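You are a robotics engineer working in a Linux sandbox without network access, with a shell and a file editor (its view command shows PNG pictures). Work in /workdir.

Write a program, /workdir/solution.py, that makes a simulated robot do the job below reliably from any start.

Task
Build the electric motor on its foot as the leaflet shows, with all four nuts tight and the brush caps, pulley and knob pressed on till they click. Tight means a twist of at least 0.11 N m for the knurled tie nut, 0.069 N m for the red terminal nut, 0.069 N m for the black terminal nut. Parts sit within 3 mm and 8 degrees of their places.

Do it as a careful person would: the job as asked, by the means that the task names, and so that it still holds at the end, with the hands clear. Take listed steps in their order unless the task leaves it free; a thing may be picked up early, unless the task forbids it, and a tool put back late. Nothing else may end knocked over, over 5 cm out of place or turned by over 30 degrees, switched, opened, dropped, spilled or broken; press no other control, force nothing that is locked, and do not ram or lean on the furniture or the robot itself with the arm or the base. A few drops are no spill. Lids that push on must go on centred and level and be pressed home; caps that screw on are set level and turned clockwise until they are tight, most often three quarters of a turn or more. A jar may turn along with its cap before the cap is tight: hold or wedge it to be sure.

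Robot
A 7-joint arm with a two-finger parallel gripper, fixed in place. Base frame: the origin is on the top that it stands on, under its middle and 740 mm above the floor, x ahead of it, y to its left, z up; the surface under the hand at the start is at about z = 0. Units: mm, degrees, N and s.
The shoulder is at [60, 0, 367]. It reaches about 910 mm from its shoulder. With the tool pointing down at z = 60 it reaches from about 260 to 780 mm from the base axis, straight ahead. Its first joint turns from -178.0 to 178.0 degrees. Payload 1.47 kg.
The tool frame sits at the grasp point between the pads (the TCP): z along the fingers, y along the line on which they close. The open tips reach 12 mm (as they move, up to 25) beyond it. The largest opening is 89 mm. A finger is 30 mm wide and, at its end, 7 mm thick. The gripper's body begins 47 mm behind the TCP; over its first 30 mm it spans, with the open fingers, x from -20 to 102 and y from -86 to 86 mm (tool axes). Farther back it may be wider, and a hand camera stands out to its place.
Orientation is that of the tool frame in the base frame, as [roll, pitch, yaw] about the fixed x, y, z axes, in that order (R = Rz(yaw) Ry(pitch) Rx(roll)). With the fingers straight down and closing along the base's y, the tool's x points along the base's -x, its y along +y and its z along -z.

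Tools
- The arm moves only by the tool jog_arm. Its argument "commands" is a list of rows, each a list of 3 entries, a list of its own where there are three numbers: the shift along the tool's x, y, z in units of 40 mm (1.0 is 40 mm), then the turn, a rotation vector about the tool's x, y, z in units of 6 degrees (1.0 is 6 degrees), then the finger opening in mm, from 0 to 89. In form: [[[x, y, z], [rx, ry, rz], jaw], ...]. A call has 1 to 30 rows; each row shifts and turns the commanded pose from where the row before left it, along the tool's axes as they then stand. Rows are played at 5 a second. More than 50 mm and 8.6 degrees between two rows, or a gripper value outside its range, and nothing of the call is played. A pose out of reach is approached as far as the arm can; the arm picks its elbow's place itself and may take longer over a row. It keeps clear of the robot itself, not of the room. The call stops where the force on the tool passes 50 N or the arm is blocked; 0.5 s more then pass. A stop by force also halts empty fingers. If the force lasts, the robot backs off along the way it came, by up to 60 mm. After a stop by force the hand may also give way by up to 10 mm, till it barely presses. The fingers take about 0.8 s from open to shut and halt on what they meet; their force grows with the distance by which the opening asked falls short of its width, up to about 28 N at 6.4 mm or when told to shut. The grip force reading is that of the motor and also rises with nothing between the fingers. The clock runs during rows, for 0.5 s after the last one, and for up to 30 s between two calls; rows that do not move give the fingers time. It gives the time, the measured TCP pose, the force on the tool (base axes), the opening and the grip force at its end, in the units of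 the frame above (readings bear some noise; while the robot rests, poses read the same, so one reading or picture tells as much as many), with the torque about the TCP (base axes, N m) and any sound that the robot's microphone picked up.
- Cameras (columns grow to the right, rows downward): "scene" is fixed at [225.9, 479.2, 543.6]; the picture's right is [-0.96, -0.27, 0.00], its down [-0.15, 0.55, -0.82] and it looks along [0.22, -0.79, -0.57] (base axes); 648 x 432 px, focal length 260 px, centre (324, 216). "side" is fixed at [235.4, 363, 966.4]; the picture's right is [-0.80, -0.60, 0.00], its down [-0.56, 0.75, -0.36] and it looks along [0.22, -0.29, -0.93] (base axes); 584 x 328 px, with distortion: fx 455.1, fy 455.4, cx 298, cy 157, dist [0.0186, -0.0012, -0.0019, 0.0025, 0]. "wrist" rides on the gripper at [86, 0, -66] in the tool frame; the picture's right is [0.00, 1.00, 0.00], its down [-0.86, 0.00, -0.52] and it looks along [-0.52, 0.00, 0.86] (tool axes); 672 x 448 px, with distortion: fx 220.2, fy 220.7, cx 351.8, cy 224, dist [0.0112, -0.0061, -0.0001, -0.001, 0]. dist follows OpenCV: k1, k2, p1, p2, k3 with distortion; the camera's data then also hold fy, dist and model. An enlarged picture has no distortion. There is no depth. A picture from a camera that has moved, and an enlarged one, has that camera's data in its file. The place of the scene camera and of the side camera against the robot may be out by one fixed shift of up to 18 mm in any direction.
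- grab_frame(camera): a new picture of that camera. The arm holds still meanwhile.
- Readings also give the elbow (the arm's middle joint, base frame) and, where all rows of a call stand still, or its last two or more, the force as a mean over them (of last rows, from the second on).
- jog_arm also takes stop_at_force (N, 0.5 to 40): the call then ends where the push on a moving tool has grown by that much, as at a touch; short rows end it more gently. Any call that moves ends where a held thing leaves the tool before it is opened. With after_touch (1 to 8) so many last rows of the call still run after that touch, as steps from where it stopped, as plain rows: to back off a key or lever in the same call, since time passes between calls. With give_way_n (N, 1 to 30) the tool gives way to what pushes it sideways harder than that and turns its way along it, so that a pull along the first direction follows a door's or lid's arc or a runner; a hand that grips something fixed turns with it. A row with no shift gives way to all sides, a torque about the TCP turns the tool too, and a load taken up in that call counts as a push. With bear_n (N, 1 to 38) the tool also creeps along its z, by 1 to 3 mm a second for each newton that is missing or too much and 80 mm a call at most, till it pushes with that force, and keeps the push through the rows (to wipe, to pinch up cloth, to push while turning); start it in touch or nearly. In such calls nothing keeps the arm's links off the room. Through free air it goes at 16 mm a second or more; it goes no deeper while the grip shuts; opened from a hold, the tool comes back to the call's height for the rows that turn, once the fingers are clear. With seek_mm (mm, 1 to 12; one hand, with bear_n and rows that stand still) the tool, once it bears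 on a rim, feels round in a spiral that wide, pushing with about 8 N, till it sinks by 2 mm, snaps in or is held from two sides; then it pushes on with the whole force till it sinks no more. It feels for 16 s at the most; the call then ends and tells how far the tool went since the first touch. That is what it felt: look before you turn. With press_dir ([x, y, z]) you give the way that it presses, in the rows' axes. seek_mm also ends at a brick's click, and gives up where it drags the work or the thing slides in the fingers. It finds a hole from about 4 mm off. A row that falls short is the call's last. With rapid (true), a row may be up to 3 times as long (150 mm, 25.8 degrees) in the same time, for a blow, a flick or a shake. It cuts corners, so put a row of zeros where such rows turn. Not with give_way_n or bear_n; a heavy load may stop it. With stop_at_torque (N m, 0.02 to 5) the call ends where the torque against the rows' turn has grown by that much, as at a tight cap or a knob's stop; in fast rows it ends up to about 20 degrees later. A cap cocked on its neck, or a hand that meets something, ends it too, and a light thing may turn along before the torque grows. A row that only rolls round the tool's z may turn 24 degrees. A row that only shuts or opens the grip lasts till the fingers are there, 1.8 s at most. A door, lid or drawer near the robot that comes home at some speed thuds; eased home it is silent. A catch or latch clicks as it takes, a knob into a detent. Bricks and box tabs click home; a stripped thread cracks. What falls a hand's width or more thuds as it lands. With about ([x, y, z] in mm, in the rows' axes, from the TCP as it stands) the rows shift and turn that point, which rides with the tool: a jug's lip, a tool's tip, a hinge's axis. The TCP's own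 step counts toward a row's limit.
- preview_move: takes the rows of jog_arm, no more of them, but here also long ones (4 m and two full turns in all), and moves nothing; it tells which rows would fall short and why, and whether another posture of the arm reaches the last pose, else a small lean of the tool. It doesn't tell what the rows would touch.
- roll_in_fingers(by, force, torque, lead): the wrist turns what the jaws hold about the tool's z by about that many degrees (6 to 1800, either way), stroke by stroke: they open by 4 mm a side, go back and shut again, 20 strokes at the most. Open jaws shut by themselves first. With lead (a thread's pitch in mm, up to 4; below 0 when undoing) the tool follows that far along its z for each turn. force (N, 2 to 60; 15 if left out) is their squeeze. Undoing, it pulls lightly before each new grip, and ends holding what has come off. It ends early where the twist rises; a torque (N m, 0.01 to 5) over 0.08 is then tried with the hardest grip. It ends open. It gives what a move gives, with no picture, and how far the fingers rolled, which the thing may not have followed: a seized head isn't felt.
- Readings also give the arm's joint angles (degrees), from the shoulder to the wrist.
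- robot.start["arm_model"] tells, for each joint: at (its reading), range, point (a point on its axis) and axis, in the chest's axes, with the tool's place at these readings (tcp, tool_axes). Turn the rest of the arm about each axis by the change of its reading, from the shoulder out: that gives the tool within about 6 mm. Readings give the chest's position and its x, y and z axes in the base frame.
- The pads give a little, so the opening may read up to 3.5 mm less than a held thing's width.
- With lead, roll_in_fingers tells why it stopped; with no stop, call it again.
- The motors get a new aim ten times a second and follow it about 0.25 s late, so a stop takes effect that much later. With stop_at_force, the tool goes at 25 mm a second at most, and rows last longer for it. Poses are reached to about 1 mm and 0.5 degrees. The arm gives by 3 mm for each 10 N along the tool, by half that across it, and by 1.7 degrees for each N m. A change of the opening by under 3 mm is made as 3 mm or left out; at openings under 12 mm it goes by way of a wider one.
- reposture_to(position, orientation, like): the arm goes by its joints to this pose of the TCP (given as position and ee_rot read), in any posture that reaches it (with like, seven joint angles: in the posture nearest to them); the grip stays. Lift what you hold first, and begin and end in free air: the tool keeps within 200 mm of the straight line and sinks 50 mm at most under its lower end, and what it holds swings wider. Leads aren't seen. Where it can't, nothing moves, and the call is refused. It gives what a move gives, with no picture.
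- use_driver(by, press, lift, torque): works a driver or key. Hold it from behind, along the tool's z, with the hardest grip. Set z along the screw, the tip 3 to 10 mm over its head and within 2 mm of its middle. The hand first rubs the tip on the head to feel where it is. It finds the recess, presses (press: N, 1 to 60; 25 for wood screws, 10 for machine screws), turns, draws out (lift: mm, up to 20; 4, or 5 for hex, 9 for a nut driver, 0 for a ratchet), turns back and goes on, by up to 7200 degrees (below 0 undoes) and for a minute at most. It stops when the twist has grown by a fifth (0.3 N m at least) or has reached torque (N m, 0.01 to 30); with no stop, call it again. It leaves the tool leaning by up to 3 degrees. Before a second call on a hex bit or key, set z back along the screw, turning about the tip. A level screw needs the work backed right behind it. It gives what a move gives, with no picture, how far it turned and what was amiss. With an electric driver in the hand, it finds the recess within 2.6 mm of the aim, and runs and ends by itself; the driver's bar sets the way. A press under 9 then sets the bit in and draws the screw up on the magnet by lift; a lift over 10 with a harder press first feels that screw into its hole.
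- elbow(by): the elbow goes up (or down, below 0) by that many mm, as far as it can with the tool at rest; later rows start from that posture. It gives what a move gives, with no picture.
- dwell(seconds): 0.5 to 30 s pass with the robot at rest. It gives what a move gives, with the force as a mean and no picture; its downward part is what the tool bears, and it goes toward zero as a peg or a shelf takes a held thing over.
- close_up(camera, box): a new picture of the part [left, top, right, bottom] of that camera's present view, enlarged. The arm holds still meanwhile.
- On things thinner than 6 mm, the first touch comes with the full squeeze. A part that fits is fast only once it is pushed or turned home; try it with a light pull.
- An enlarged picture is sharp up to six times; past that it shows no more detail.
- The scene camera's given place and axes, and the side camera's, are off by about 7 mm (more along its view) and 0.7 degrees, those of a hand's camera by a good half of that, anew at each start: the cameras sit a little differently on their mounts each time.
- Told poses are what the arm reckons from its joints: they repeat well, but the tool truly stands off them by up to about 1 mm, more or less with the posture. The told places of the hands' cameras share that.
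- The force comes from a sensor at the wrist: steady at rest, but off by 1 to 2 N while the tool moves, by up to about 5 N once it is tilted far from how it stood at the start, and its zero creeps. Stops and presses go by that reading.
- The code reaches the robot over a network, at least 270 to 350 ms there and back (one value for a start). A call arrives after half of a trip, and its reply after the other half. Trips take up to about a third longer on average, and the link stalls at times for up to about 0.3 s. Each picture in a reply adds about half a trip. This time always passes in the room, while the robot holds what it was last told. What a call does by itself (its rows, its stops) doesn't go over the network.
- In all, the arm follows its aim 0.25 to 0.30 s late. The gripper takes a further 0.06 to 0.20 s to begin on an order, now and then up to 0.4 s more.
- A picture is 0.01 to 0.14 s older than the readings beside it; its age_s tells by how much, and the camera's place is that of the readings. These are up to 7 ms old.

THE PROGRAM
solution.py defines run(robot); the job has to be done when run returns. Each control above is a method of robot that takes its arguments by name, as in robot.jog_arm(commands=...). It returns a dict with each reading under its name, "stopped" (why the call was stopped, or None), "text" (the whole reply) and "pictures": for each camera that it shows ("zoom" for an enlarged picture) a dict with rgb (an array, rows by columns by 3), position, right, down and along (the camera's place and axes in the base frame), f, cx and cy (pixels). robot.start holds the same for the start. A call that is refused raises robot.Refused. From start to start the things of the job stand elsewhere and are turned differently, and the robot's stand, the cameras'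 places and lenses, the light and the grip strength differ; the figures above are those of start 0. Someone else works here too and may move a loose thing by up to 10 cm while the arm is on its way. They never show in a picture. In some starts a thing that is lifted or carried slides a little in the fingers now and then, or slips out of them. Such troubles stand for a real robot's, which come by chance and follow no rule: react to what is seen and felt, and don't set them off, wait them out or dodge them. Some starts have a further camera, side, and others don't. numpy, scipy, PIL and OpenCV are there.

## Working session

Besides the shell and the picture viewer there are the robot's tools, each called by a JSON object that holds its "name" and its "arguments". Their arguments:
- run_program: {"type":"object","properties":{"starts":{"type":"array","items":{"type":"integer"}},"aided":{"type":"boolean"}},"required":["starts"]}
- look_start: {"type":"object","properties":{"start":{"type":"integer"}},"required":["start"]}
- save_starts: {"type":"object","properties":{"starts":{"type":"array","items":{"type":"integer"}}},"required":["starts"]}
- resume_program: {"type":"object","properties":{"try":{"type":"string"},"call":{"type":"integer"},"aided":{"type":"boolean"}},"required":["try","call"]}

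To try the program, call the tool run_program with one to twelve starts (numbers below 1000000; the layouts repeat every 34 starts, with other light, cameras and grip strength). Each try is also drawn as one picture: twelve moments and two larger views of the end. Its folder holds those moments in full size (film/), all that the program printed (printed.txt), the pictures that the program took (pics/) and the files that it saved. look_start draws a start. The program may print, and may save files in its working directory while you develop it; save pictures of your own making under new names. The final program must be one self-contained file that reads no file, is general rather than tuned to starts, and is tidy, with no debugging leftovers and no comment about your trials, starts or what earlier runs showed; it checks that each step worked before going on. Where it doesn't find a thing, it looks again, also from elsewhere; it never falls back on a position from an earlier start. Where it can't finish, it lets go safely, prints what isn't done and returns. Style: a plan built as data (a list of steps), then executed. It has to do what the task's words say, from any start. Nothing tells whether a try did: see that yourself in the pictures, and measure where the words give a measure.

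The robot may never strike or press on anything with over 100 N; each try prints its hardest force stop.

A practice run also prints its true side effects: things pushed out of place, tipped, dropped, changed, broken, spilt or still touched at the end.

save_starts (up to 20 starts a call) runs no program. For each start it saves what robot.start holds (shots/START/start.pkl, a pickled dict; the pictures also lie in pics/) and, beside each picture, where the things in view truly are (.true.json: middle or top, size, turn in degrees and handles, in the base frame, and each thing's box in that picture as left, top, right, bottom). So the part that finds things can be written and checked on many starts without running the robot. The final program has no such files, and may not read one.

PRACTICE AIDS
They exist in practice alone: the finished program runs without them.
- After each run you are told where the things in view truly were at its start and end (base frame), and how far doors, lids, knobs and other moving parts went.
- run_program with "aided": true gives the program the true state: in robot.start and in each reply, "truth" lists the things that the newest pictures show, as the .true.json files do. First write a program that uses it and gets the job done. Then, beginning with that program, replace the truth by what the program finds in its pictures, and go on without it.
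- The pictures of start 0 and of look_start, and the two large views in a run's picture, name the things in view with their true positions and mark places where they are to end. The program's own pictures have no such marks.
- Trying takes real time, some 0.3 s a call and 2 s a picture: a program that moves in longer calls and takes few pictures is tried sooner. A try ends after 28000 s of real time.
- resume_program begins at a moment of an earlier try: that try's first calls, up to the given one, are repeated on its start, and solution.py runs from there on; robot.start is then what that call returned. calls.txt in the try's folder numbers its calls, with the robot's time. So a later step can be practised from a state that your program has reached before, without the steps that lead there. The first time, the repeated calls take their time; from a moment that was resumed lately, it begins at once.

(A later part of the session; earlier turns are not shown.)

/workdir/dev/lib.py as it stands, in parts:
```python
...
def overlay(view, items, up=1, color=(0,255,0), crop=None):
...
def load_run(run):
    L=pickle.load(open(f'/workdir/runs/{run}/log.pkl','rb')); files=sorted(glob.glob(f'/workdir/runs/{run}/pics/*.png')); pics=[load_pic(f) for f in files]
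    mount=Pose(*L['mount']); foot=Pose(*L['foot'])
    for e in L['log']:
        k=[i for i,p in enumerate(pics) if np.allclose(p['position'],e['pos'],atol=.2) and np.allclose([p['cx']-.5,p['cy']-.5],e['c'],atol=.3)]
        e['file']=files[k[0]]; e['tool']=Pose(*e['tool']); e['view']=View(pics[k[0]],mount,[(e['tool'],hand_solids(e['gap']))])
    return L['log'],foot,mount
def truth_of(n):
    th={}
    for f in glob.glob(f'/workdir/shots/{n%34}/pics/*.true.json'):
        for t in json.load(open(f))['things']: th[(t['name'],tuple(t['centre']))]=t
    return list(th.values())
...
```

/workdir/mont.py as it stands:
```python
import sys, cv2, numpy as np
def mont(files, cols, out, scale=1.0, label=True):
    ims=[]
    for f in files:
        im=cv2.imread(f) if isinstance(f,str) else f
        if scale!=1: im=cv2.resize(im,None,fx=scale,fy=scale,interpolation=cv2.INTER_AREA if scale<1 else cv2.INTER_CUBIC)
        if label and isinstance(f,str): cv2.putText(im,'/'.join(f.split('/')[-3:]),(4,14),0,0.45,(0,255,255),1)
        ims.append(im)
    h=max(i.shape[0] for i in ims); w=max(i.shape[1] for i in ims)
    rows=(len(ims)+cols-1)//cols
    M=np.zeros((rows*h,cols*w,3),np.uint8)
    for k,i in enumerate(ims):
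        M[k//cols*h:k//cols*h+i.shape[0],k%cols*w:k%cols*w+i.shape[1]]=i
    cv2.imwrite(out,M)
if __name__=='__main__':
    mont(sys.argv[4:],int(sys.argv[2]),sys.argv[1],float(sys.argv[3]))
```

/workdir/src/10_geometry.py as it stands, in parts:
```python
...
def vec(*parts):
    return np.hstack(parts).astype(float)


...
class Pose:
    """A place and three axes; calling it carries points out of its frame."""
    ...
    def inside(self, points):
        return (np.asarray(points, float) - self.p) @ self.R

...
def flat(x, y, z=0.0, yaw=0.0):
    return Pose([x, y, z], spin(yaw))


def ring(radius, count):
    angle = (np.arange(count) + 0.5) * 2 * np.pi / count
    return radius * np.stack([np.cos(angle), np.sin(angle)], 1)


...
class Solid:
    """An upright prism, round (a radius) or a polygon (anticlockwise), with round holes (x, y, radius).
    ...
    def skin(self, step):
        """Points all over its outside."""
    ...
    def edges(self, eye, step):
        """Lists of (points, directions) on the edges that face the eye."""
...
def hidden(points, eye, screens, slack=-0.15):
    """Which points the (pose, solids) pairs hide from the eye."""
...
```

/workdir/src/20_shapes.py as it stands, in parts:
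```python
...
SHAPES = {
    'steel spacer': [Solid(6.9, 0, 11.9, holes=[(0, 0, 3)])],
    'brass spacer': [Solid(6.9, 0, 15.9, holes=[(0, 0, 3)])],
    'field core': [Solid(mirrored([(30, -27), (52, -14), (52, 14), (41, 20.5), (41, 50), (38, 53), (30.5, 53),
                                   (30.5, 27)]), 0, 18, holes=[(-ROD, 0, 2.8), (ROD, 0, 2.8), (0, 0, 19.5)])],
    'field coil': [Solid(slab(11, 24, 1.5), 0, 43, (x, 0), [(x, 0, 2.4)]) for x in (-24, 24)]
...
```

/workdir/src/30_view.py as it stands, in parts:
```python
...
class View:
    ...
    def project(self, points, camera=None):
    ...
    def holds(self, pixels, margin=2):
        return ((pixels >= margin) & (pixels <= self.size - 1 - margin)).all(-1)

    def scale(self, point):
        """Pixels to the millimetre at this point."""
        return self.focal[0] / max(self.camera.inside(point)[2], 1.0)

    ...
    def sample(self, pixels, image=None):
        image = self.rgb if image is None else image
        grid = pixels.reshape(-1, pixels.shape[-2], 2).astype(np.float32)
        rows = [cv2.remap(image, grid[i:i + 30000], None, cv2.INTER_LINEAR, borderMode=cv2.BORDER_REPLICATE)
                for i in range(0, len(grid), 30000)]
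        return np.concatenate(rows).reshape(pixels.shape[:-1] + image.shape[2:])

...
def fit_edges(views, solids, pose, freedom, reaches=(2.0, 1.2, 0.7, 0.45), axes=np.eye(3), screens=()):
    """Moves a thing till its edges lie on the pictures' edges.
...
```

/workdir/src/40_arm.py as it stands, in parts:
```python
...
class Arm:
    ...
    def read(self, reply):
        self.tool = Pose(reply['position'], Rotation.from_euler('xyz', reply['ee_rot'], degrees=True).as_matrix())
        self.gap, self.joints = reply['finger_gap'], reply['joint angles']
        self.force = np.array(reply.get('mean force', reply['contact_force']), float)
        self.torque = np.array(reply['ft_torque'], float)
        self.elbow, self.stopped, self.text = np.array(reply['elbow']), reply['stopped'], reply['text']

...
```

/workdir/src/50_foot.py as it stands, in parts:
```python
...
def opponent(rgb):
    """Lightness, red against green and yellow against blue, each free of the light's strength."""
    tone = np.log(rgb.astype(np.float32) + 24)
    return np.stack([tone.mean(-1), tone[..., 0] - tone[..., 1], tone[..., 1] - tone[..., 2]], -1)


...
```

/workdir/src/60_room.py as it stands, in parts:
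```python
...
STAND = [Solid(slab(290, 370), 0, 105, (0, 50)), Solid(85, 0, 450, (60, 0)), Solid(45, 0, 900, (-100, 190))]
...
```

View /workdir/v/a.png

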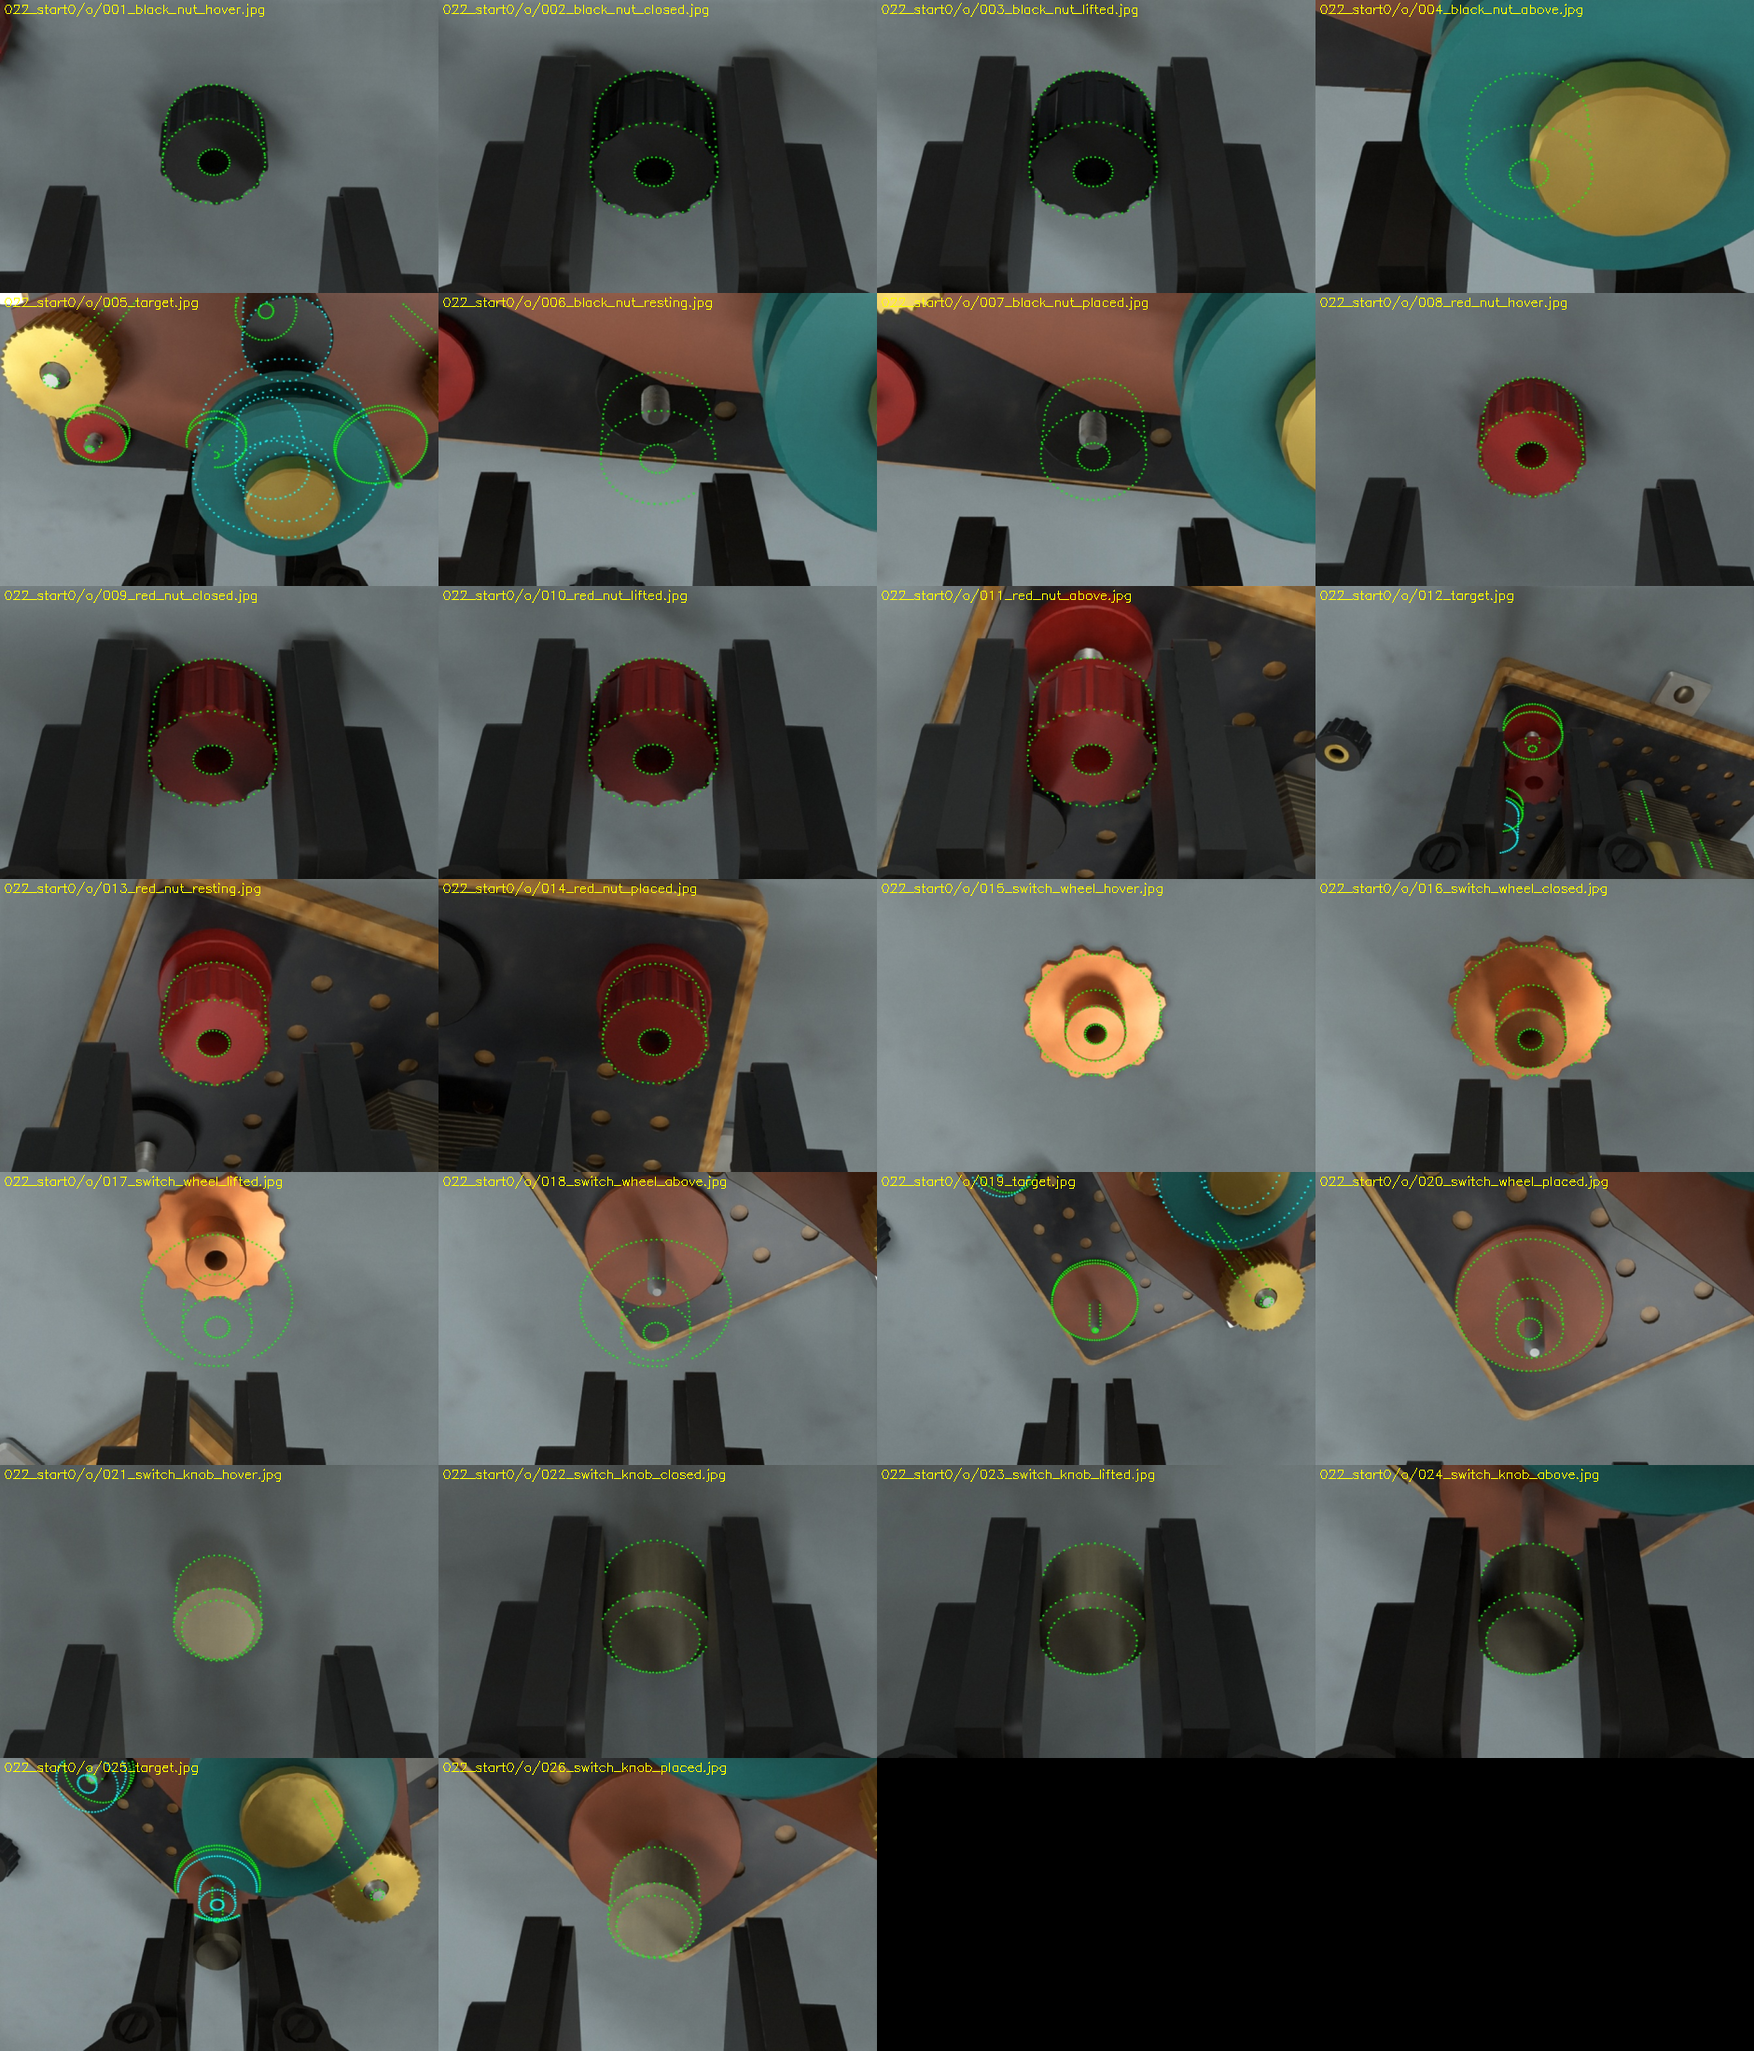

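```bash
cd /workdir
python3 - <<'E'
import re
L=open('/workdir/runs/021_start0/calls_full.txt').read().split('\n')
for a,b in zip(L,L[1:]):
    if a.startswith('#') and 'joint angles' in b:
        g=lambda k: re.search(k+r': (\[[^\]]*\])',b).group(1)
        n=int(a[1:4])
        if n<470 or 492<n<503 or n>520: print(a[:40].ljust(40),g('position'),g('ee_rot'),g('joint angles'),g('elbow'),b[b.find('out of'):][:150] if 'out of' in b else '')
E
python3 -c "
import pickle;s=pickle.load(open('/workdir/shots/0/start.pkl','rb'));print(s['arm_model']); print(s.keys())"
```

```text
#455 jog_arm {'commands': 19, 'stop_at_f [502.9, 63.2, 96.1] [-179.9, 0.0, -35.3] [35.2, 24.1, -25.2, 132.7, 22.5, 27.0, 27.1] [206.0, 75.9, 614.9] 
#456 jog_arm {'commands': 1}             [502.9, 63.2, 96.1] [-179.9, 0.0, -35.3] [35.2, 24.1, -25.2, 132.7, 22.5, 27.0, 27.1] [206.0, 75.9, 614.9] 
#457 jog_arm {'commands': 8, 'bear_n': 8 [503.2, 63.2, 95.8] [-179.9, 0.0, -35.3] [35.1, 24.1, -25.1, 132.6, 22.6, 27.1, 27.0] [206.0, 75.9, 614.9] 
#458 jog_arm {'commands': 8, 'bear_n': 1 [502.7, 63.3, 94.7] [180.0, 0.1, -35.3] [35.1, 24.3, -25.0, 132.7, 22.6, 27.0, 27.0] [207.0, 76.0, 615.2] 
#459 jog_arm {'commands': 8, 'bear_n': 1 [502.6, 63.3, 94.8] [180.0, 0.0, -35.3] [35.1, 24.2, -25.0, 132.8, 22.5, 26.8, 27.1] [207.0, 76.0, 615.2] 
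#460 jog_arm {'commands': 1}             [502.6, 63.3, 94.7] [180.0, 0.0, -35.3] [35.1, 24.2, -25.0, 132.8, 22.5, 26.8, 27.1] [207.0, 76.0, 615.2] 
#461 jog_arm {'commands': 4}             [502.6, 63.6, 130.2] [-179.9, 0.0, -35.3] [37.9, 18.5, -28.8, 133.2, 17.1, 31.4, 31.1] [182.9, 64.0, 629.9] 
#463 jog_arm {'commands': 30}            [361.4, -159.5, 65.7] [-179.8, -28.2, -27.1] [74.1, -36.7, -121.9, 154.8, -144.2, 26.6, 110.2] [49.0, -202.0, 585.1] 
#464 jog_arm {'commands': 1}             [361.3, -159.6, 66.2] [-179.9, -28.2, -27.1] [74.0, -36.5, -121.7, 154.8, -144.0, 26.5, 110.1] [48.8, -201.1, 586.1] 
#465 elbow {'by': 21}                    [361.3, -159.3, 66.3] [-179.8, -28.2, -27.1] [84.5, -29.3, -128.1, 153.1, -149.9, 21.5, 123.4] [84.9, -174.9, 607.0] 
#467 jog_arm {'commands': 8}             [255.0, -102.8, 59.6] [-179.8, -28.2, -27.1] [63.5, -22.1, -116.5, 173.1, -169.5, 28.5, 137.6] [43.1, -138.9, 630.2] out of reach, approached as far as the arm can: row 4 (row 4: the arm would meet the robot's body; short by 19.0 mm and 0.0 degrees) | joints allow a 
#468 jog_arm {'commands': 27, 'stop_at_f [255.1, -102.9, 59.6] [-179.9, -28.2, -27.1] [63.5, -22.0, -116.5, 173.1, -169.4, 28.5, 137.5] [43.1, -138.9, 630.2] out of reach, approached as far as the arm can: row 1 (row 1: the arm would meet the robot's body; short by 4.0 mm and 0.0 degrees) | joints allow a t
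#469 jog_arm {'commands': 5}             [255.1, -102.9, 59.6] [-179.9, -28.2, -27.1] [63.5, -22.0, -116.5, 173.1, -169.4, 28.5, 137.5] [43.1, -138.9, 630.2] out of reach, approached as far as the arm can: row 1 (row 1: the arm would meet the robot's body; short by 30.0 mm and 0.0 degrees) | joints allow a 
#493 jog_arm {'commands': 8, 'bear_n': 1 [650.7, 124.7, 28.7] [-179.8, -28.5, 14.5] [-151.0, -58.3, 146.5, 99.7, -79.4, -27.2, 88.5] [311.9, 106.9, 484.1] 
#494 jog_arm {'commands': 1}             [650.6, 125.0, 29.7] [-179.7, -28.6, 14.5] [-150.9, -58.2, 146.5, 99.8, -79.3, -27.3, 88.5] [311.9, 106.9, 484.1] 
#495 jog_arm {'commands': 4}             [649.0, 123.7, 60.8] [-179.8, -28.1, 14.6] [-147.6, -56.1, 141.3, 98.3, -89.4, -30.2, 100.2] [302.0, 114.9, 496.0] 
#497 jog_arm {'commands': 18}            [354.2, 205.3, 60.4] [180.0, 0.2, 35.0] [-109.2, -45.0, 130.7, 124.7, -121.1, -38.7, 124.0] [174.0, 205.2, 550.0] 
#498 elbow {'by': 89}                    [355.0, 204.9, 60.3] [-179.9, 0.2, 34.9] [-137.5, -35.4, 168.6, 118.4, -165.5, -27.7, 165.3] [223.0, 135.0, 575.8] out of reach, approached as far as the arm can: row 1
#500 jog_arm {'commands': 2}             [354.3, 204.3, 42.6] [180.0, 0.2, 35.0] [-137.8, -38.0, 168.7, 118.0, -163.8, -25.7, 163.6] [230.9, 141.0, 566.1] 
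#501 jog_arm {'commands': 5, 'stop_at_fo [354.9, 204.5, 25.8] [180.0, 0.2, 34.9] [-135.1, -40.9, 164.0, 118.0, -154.5, -24.6, 154.2] [232.9, 152.0, 555.1] 
#502 jog_arm {'commands': 3}             [355.7, 205.0, 26.5] [180.0, 0.2, 34.9] [-133.5, -41.1, 161.6, 118.3, -150.8, -25.2, 150.7] [230.0, 156.0, 555.0] 
#521 jog_arm {'commands': 8, 'bear_n': 2 [493.9, 73.2, 115.9] [-179.9, 0.2, 4.7] [-141.1, -47.3, 135.2, 101.0, -137.5, -50.3, 149.7] [270.9, 122.1, 538.1] 
#522 jog_arm {'commands': 8, 'bear_n': 1 [493.0, 73.0, 115.7] [-180.0, 0.2, 4.8] [-140.8, -47.3, 134.8, 101.3, -137.3, -50.3, 149.5] [270.4, 122.8, 538.0] 
#523 jog_arm {'commands': 1}             [492.9, 73.0, 115.6] [180.0, 0.2, 4.7] [-140.8, -47.3, 134.8, 101.3, -137.3, -50.3, 149.5] [270.4, 122.8, 538.0] 
#524 jog_arm {'commands': 4}             [492.7, 72.9, 150.8] [180.0, 0.2, 4.8] [-137.9, -44.8, 130.6, 100.9, -138.8, -54.3, 150.6] [258.2, 125.1, 550.8] 
{'at': [-51.74, -14.22, 28.42, 128.19, 7.49, 64.5, 152.74], 'range': [[-175.0, 175.0], [-116.0, 118.0], [-175.0, 175.0], [-3.0, 181.0], [-175.0, 175.0], [-95.0, 178.0], [-175.0, 175.0]], 'point': [[60.0, 0.0, 0.0], [60.0, 0.0, 0.0], [15.4, 56.5, 284.1], [62.8, 36.8, 295.4], [371.6, -111.1, 217.7], [371.6, -111.1, 217.7], [439.3, -145.9, 120.8]], 'axis': [[0.0, 0.0, 1.0], [0.7852, 0.6192, 0.0], [-0.1521, 0.1929, 0.9694], [0.4049, 0.9069, -0.1169], [0.8027, -0.4137, -0.4296], [0.4585, 0.8887, 0.0008], [0.0013, 0.0002, -1.0]], 'slides': [False, False, False, False, False, False, False], 'tcp': [439.5, -145.9, -29.0], 'tool_axes': [[-1.0, 0.0004, -0.0013], [0.0004, 1.0, 0.0002], [0.0013, 0.0002, -1.0]]}
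dict_keys(['stopped', 'text', 'time', 'position', 'ee_rot', 'contact_force', 'ft_torque', 'finger_gap', 'gripper_force', 'joint angles', 'elbow', 'chest position', 'chest axes', 'pictures', 'arm_model'])
```

```bash
cd /workdir
cat > /tmp/a.py <<'E'
exec(open('/workdir/dev/lib.py').read())
fs=[]
for r in ('010_start1','010_start17'):
    log,foot,mount=load_run(r); fs+=[e['file'] for e in log if e['tag']=='wide']+[[e['file'] for e in log if e['tag']=='tile'][5]]
os.system('python3 /workdir/mont.py /workdir/v/a.png 4 .72 '+' '.join(fs))
E
python3 /tmp/a.py
```

```text
(no output)
```

View /workdir/v/a.png

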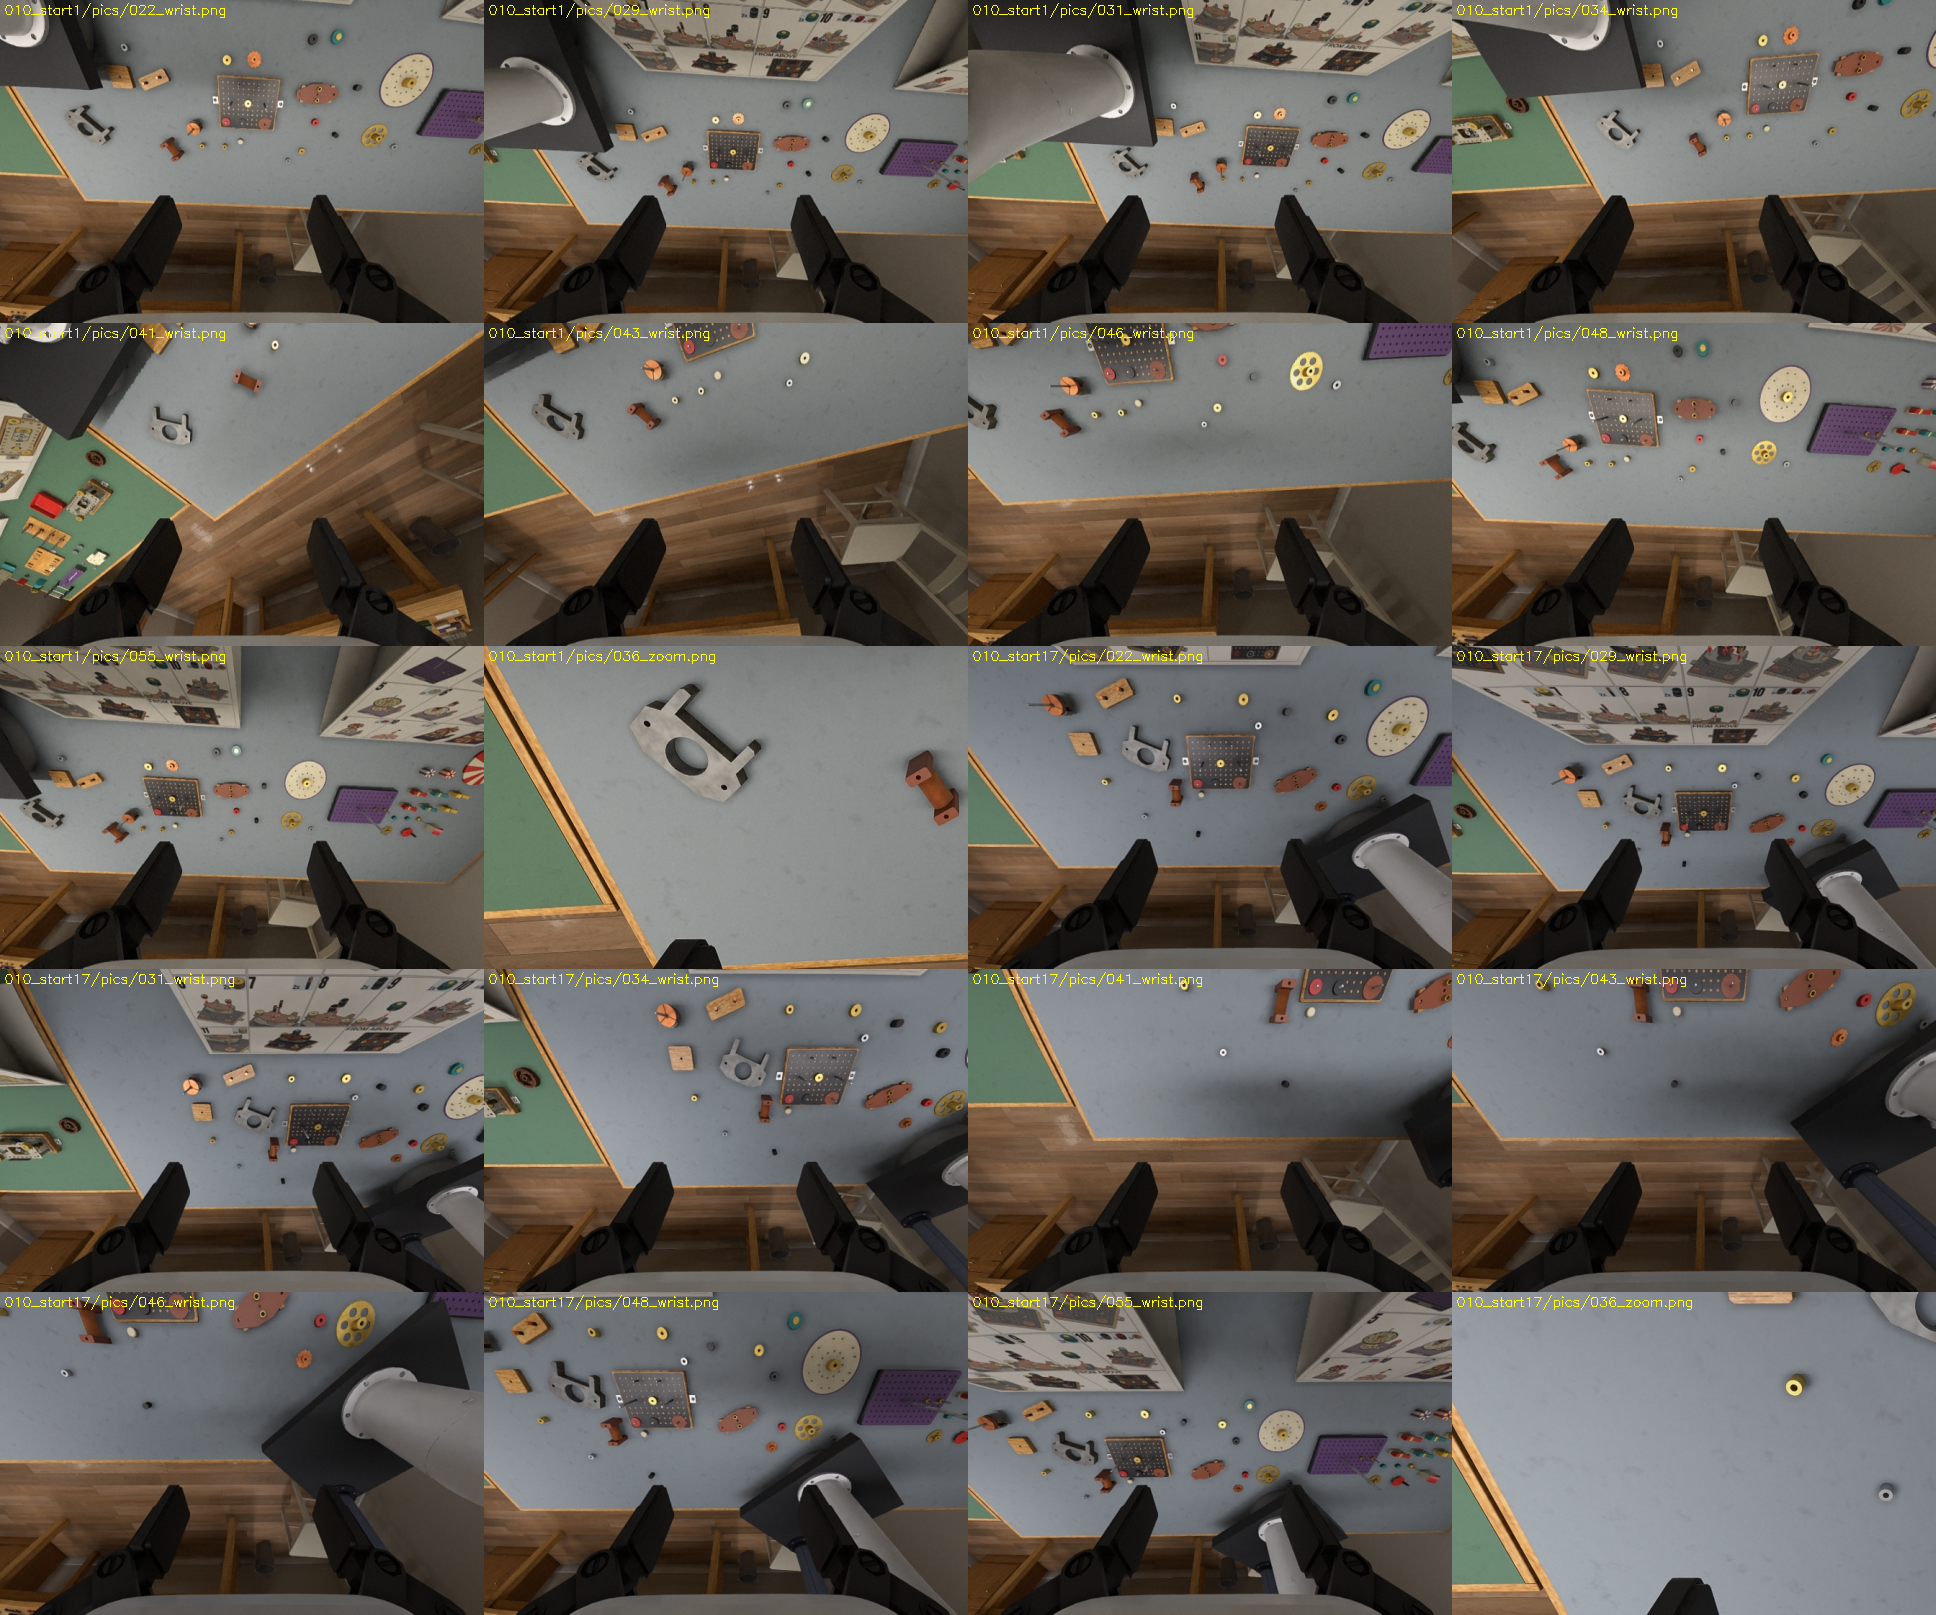

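```bash
cd /workdir; cat > dev/cache.py <<'E'
exec(open('/workdir/dev/lib.py').read())
RUNS=['009_start0','009_start3']+['010_start%d'%n for n in (1,6,16,17,20,22,27,30)]
NAMES={'motor armature':'armature','copper switch wheel':'switch wheel','knurled tie nut':'tie nut','teal motor pulley':'pulley','cream switch knob':'switch knob','red terminal nut':'red nut','black terminal nut':'black nut'}
def true_things(n):
    out=[]
    for t in truth_of(n):
        k=NAMES.get(t['name'],t['name']); p=flat(*t['centre'][:2],t['foot_top_z'][0],t['yaw'])
        if k=='field core': p=p*flat(0,-13)
        out.append((k,p))
    return out
E
cat > /tmp/a.py <<'E'
exec(open('/workdir/dev/cache.py').read())
def bare(view):
    tone=view.tone(1.2)
    g=np.sqrt((cv2.Sobel(tone,-1,1,0,scale=1/8)**2+cv2.Sobel(tone,-1,0,1,scale=1/8)**2).sum(-1))
    return g
ims=[]
for r in RUNS[:10]:
    log,foot,mount=load_run(r); W=[e for e in log if e['tag']=='wide']; T=[e for e in log if e['tag']=='tile']
    for e in (W[8],T[1]):
        v=e['view']; g=bare(v); print(r,np.percentile(g,[10,25,50]).round(4))
        im=v.rgb[:,:,::-1].copy(); im[g>.012]=(0,255,255); im[g>.02]=(0,0,255); ims.append(cv2.resize(im,None,fx=.72,fy=.72,interpolation=cv2.INTER_AREA))
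cv2.imwrite('/workdir/v/a.png',np.vstack([np.hstack(ims[i:i+4]) for i in range(0,20,4)]))
E
python3 /tmp/a.py | head -20
```

```text
009_start0 [0.   0.   0.01]
009_start0 [0. 0. 0.]
009_start3 [0.   0.01 0.01]
009_start3 [0. 0. 0.]
010_start1 [0.   0.01 0.02]
010_start1 [0. 0. 0.]
010_start6 [0.   0.01 0.01]
010_start6 [0.   0.01 0.01]
010_start16 [0.   0.01 0.02]
010_start16 [0.   0.   0.01]
010_start17 [0.   0.01 0.01]
010_start17 [0. 0. 0.]
010_start20 [0.   0.   0.01]
010_start20 [0.   0.   0.01]
010_start22 [0.   0.   0.01]
010_start22 [0.   0.   0.01]
010_start27 [0.01 0.01 0.01]
010_start27 [0.   0.01 0.01]
010_start30 [0.   0.   0.01]
010_start30 [0.   0.   0.01]
```

View /workdir/v/a.png

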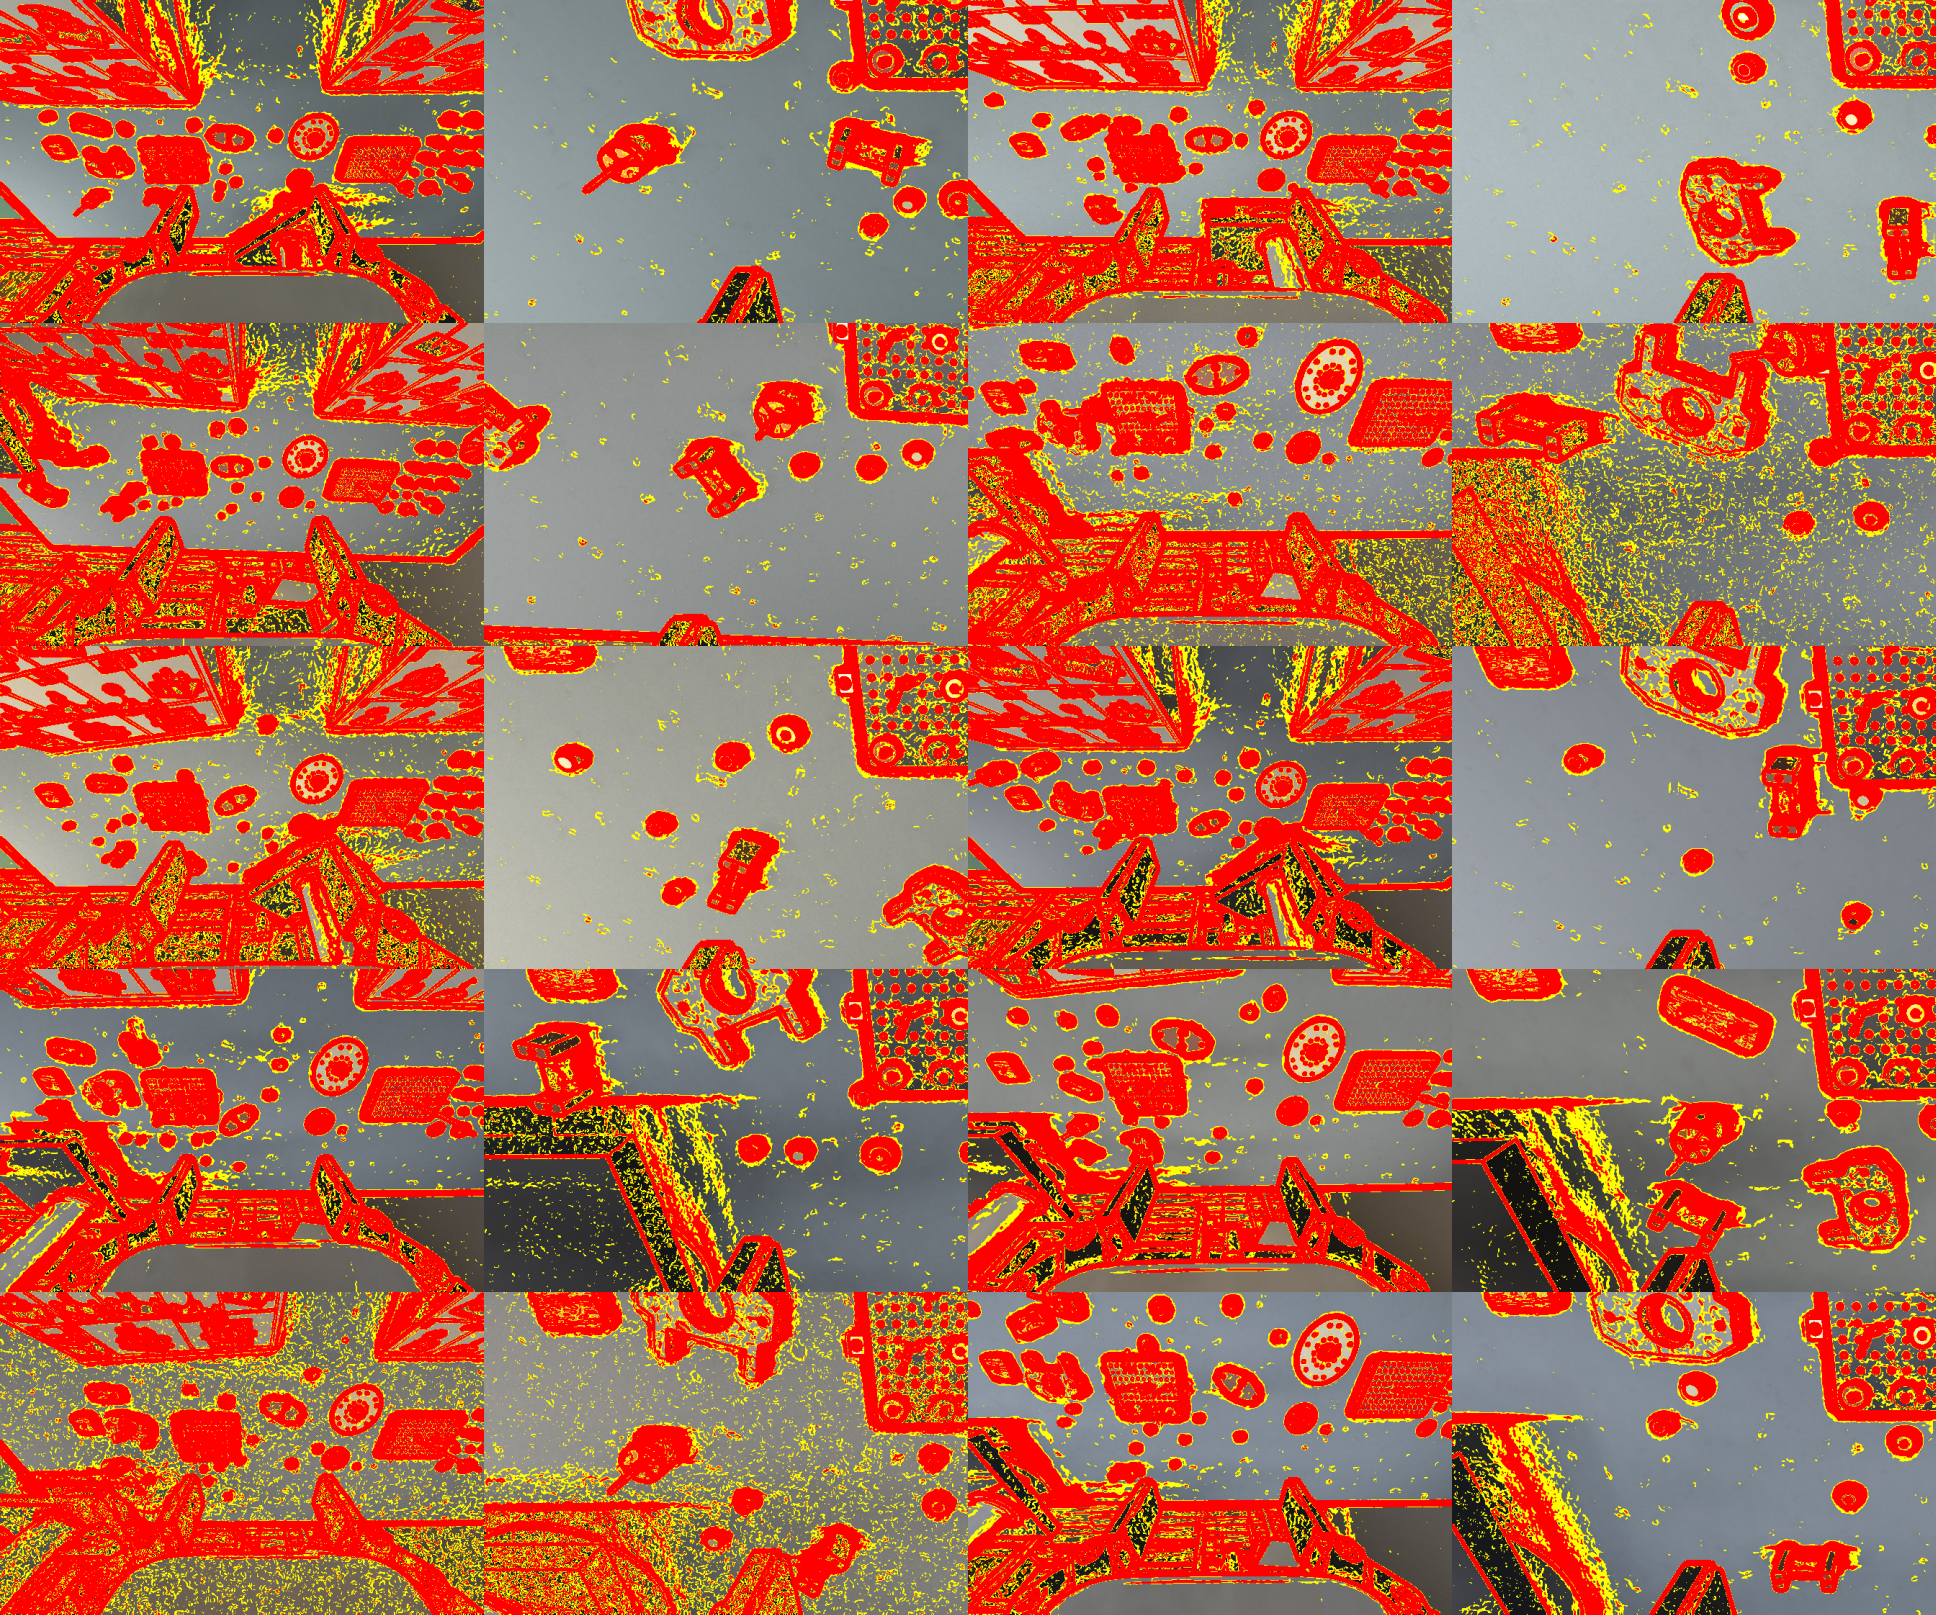

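```bash
cd /workdir; cat > /tmp/a.py <<'E'
exec(open('/workdir/dev/cache.py').read())
from collections import defaultdict
S=defaultdict(list)
def paint(view,solids,pose):
    pts=np.vstack([s.skin(max(1.5,np.ptp(s.corners,axis=0).max()/20)) for s in solids])
    for s in solids:
        for x,y,r in s.holes: pts=pts[np.hypot(pts[:,0]-x,pts[:,1]-y)>r+.5]
    pts=pts[~hidden(pts,pose.inside(view.eye),[(Pose(),solids)])]
    px=view.project(pose(pts)); c=np.median(opponent(view.sample(px)),0)
    mid=px.mean(0); r=np.linalg.norm(px-mid,axis=1).max()
    around=np.vstack([mid+ring(r+d*view.scale(pose.p),40) for d in (5,9)])
    return c-np.median(opponent(view.sample(around)),0)
for r in RUNS:
    log,foot,mount=load_run(r); n=int(r.split('start')[1]); T=[e['view'] for e in log if e['tag']=='tile']
    for k,p in true_things(n):
        if k not in SHAPES: print('other',k); continue
        for v in T:
            if v.holds(v.project(p.p),50) and not hidden(p.p[None]+[0,0,5],v.eye,v.screens+[(Pose(),STAND)],8)[0]:
                f=fit_edges([v],SHAPES[k],p,[2,2,0,0,0,2*(not SHAPES[k][0].round)],(2.5,1.5,1,.7))
                S[k].append(vec(paint(v,SHAPES[k],f.pose),f.support,np.linalg.norm(f.pose.p-p.p),n))
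for k,a in S.items():
    a=np.array(a); print(k.ljust(14),len(a),'med',np.median(a[:,:5],0),'lo',a[:,:5].min(0),'hi',a[:,:5].max(0))
E
time python3 /tmp/a.py | sort | uniq -c
```

```text
      1 armature       20 med [-0.37  0.23  0.13  0.9   1.03] lo [-0.61  0.01  0.01  0.11  0.11] hi [-0.08  0.28  0.18  0.96  2.15]
      1 brass spacer   45 med [-0.33  0.15  0.38  0.79  1.13] lo [-0.4   0.09  0.22  0.22  0.23] hi [-0.08  0.16  0.44  0.99  2.83]
      1 brush cap      32 med [-0.65  0.02  0.01  0.87  1.28] lo [-0.94  0.01  0.01  0.68  0.11] hi [-0.31  0.04  0.02  0.96  2.42]
      1 brush plate    19 med [-0.25  0.36  0.23  0.93  1.13] lo [-0.4   0.25  0.19  0.71  0.44] hi [-0.17  0.47  0.28  0.98  4.24]
      1 carbon brush   15 med [-0.4   0.06  0.03  0.59  1.04] lo [-0.55  0.05 -0.02  0.48  0.39] hi [-0.29  0.09  0.06  0.8   2.02]
      1 field coil     25 med [-0.67  0.42  0.2   0.86  1.46] lo [-0.85  0.32  0.11  0.31  0.22] hi [-0.43  0.44  0.23  0.97  2.79]
      1 field core     8 med [-0.29  0.06  0.05  0.93  1.79] lo [-0.38  0.05  0.04  0.8   0.88] hi [-0.12  0.06  0.05  0.95  2.55]
      1 pulley         18 med [-0.31 -0.34  0.02  0.71  1.28] lo [-0.36 -0.44  0.02  0.27  0.28] hi [-0.14 -0.17  0.03  0.89  3.97]
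      1 red nut        14 med [-0.48  0.71  0.04  0.82  1.51] lo [-0.52  0.64  0.03  0.63  0.05] hi [-0.38  0.81  0.06  0.98  3.94]
      1 steel spacer   52 med [-0.24  0.02  0.01  0.76  1.21] lo [-0.33  0.    0.    0.28  0.17] hi [0.06 0.04 0.02 0.93 2.7 ]
      1 switch knob    17 med [0.02 0.09 0.15 0.76 1.46] lo [-0.06  0.06  0.11  0.27  0.32] hi [0.11 0.09 0.16 0.93 4.06]
      1 switch wheel   23 med [-0.03  0.47  0.43  0.67  1.25] lo [-0.41  0.28  0.33  0.25  0.02] hi [0.15 0.5  0.44 0.76 3.04]
      1 tie nut        43 med [-0.23  0.18  0.47  0.82  1.05] lo [-0.34  0.07  0.12  0.2   0.02] hi [0.09 0.19 0.52 0.98 2.86]
real	0m19.284s
user	0m19.212s
sys	0m0.233s
```

```bash
cd /workdir; cat > /tmp/a.py <<'E'
exec(open('/workdir/dev/cache.py').read())
def make(x): return Pose(),[Solid([(x[0],x[2]),(x[0],x[3]),(x[1],x[3]),(x[1],x[2])],x[4],x[5])]
ims=[]
X=[140,-140,-130,230,75,100]
S=make(X)[1]+[Solid(110,0,75),Solid(63,100,110,(60,0)),Solid(46,110,260,(60,0))]
for r in ('010_start1','010_start17','010_start20','009_start0'):
    log,foot,mount=load_run(r); V=[e['view'] for e in log if e['tag']!='foot']
    sc=[len(v.edges(S[:1],Pose(),3)[0])*v.scale(np.array([100,0,90])) for v in V]
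    for i in np.argsort(sc)[::-1][:3]:
        v=V[i]; im=overlay(v,[(Pose(),S)]); ims.append(np.clip((im/255.)**.6*300,0,255).astype(np.uint8))
cv2.imwrite('/workdir/v/a.png',np.vstack([np.hstack(ims[i:i+3]) for i in range(0,12,3)]))
E
python3 /tmp/a.py
```

```text
(no output)
```

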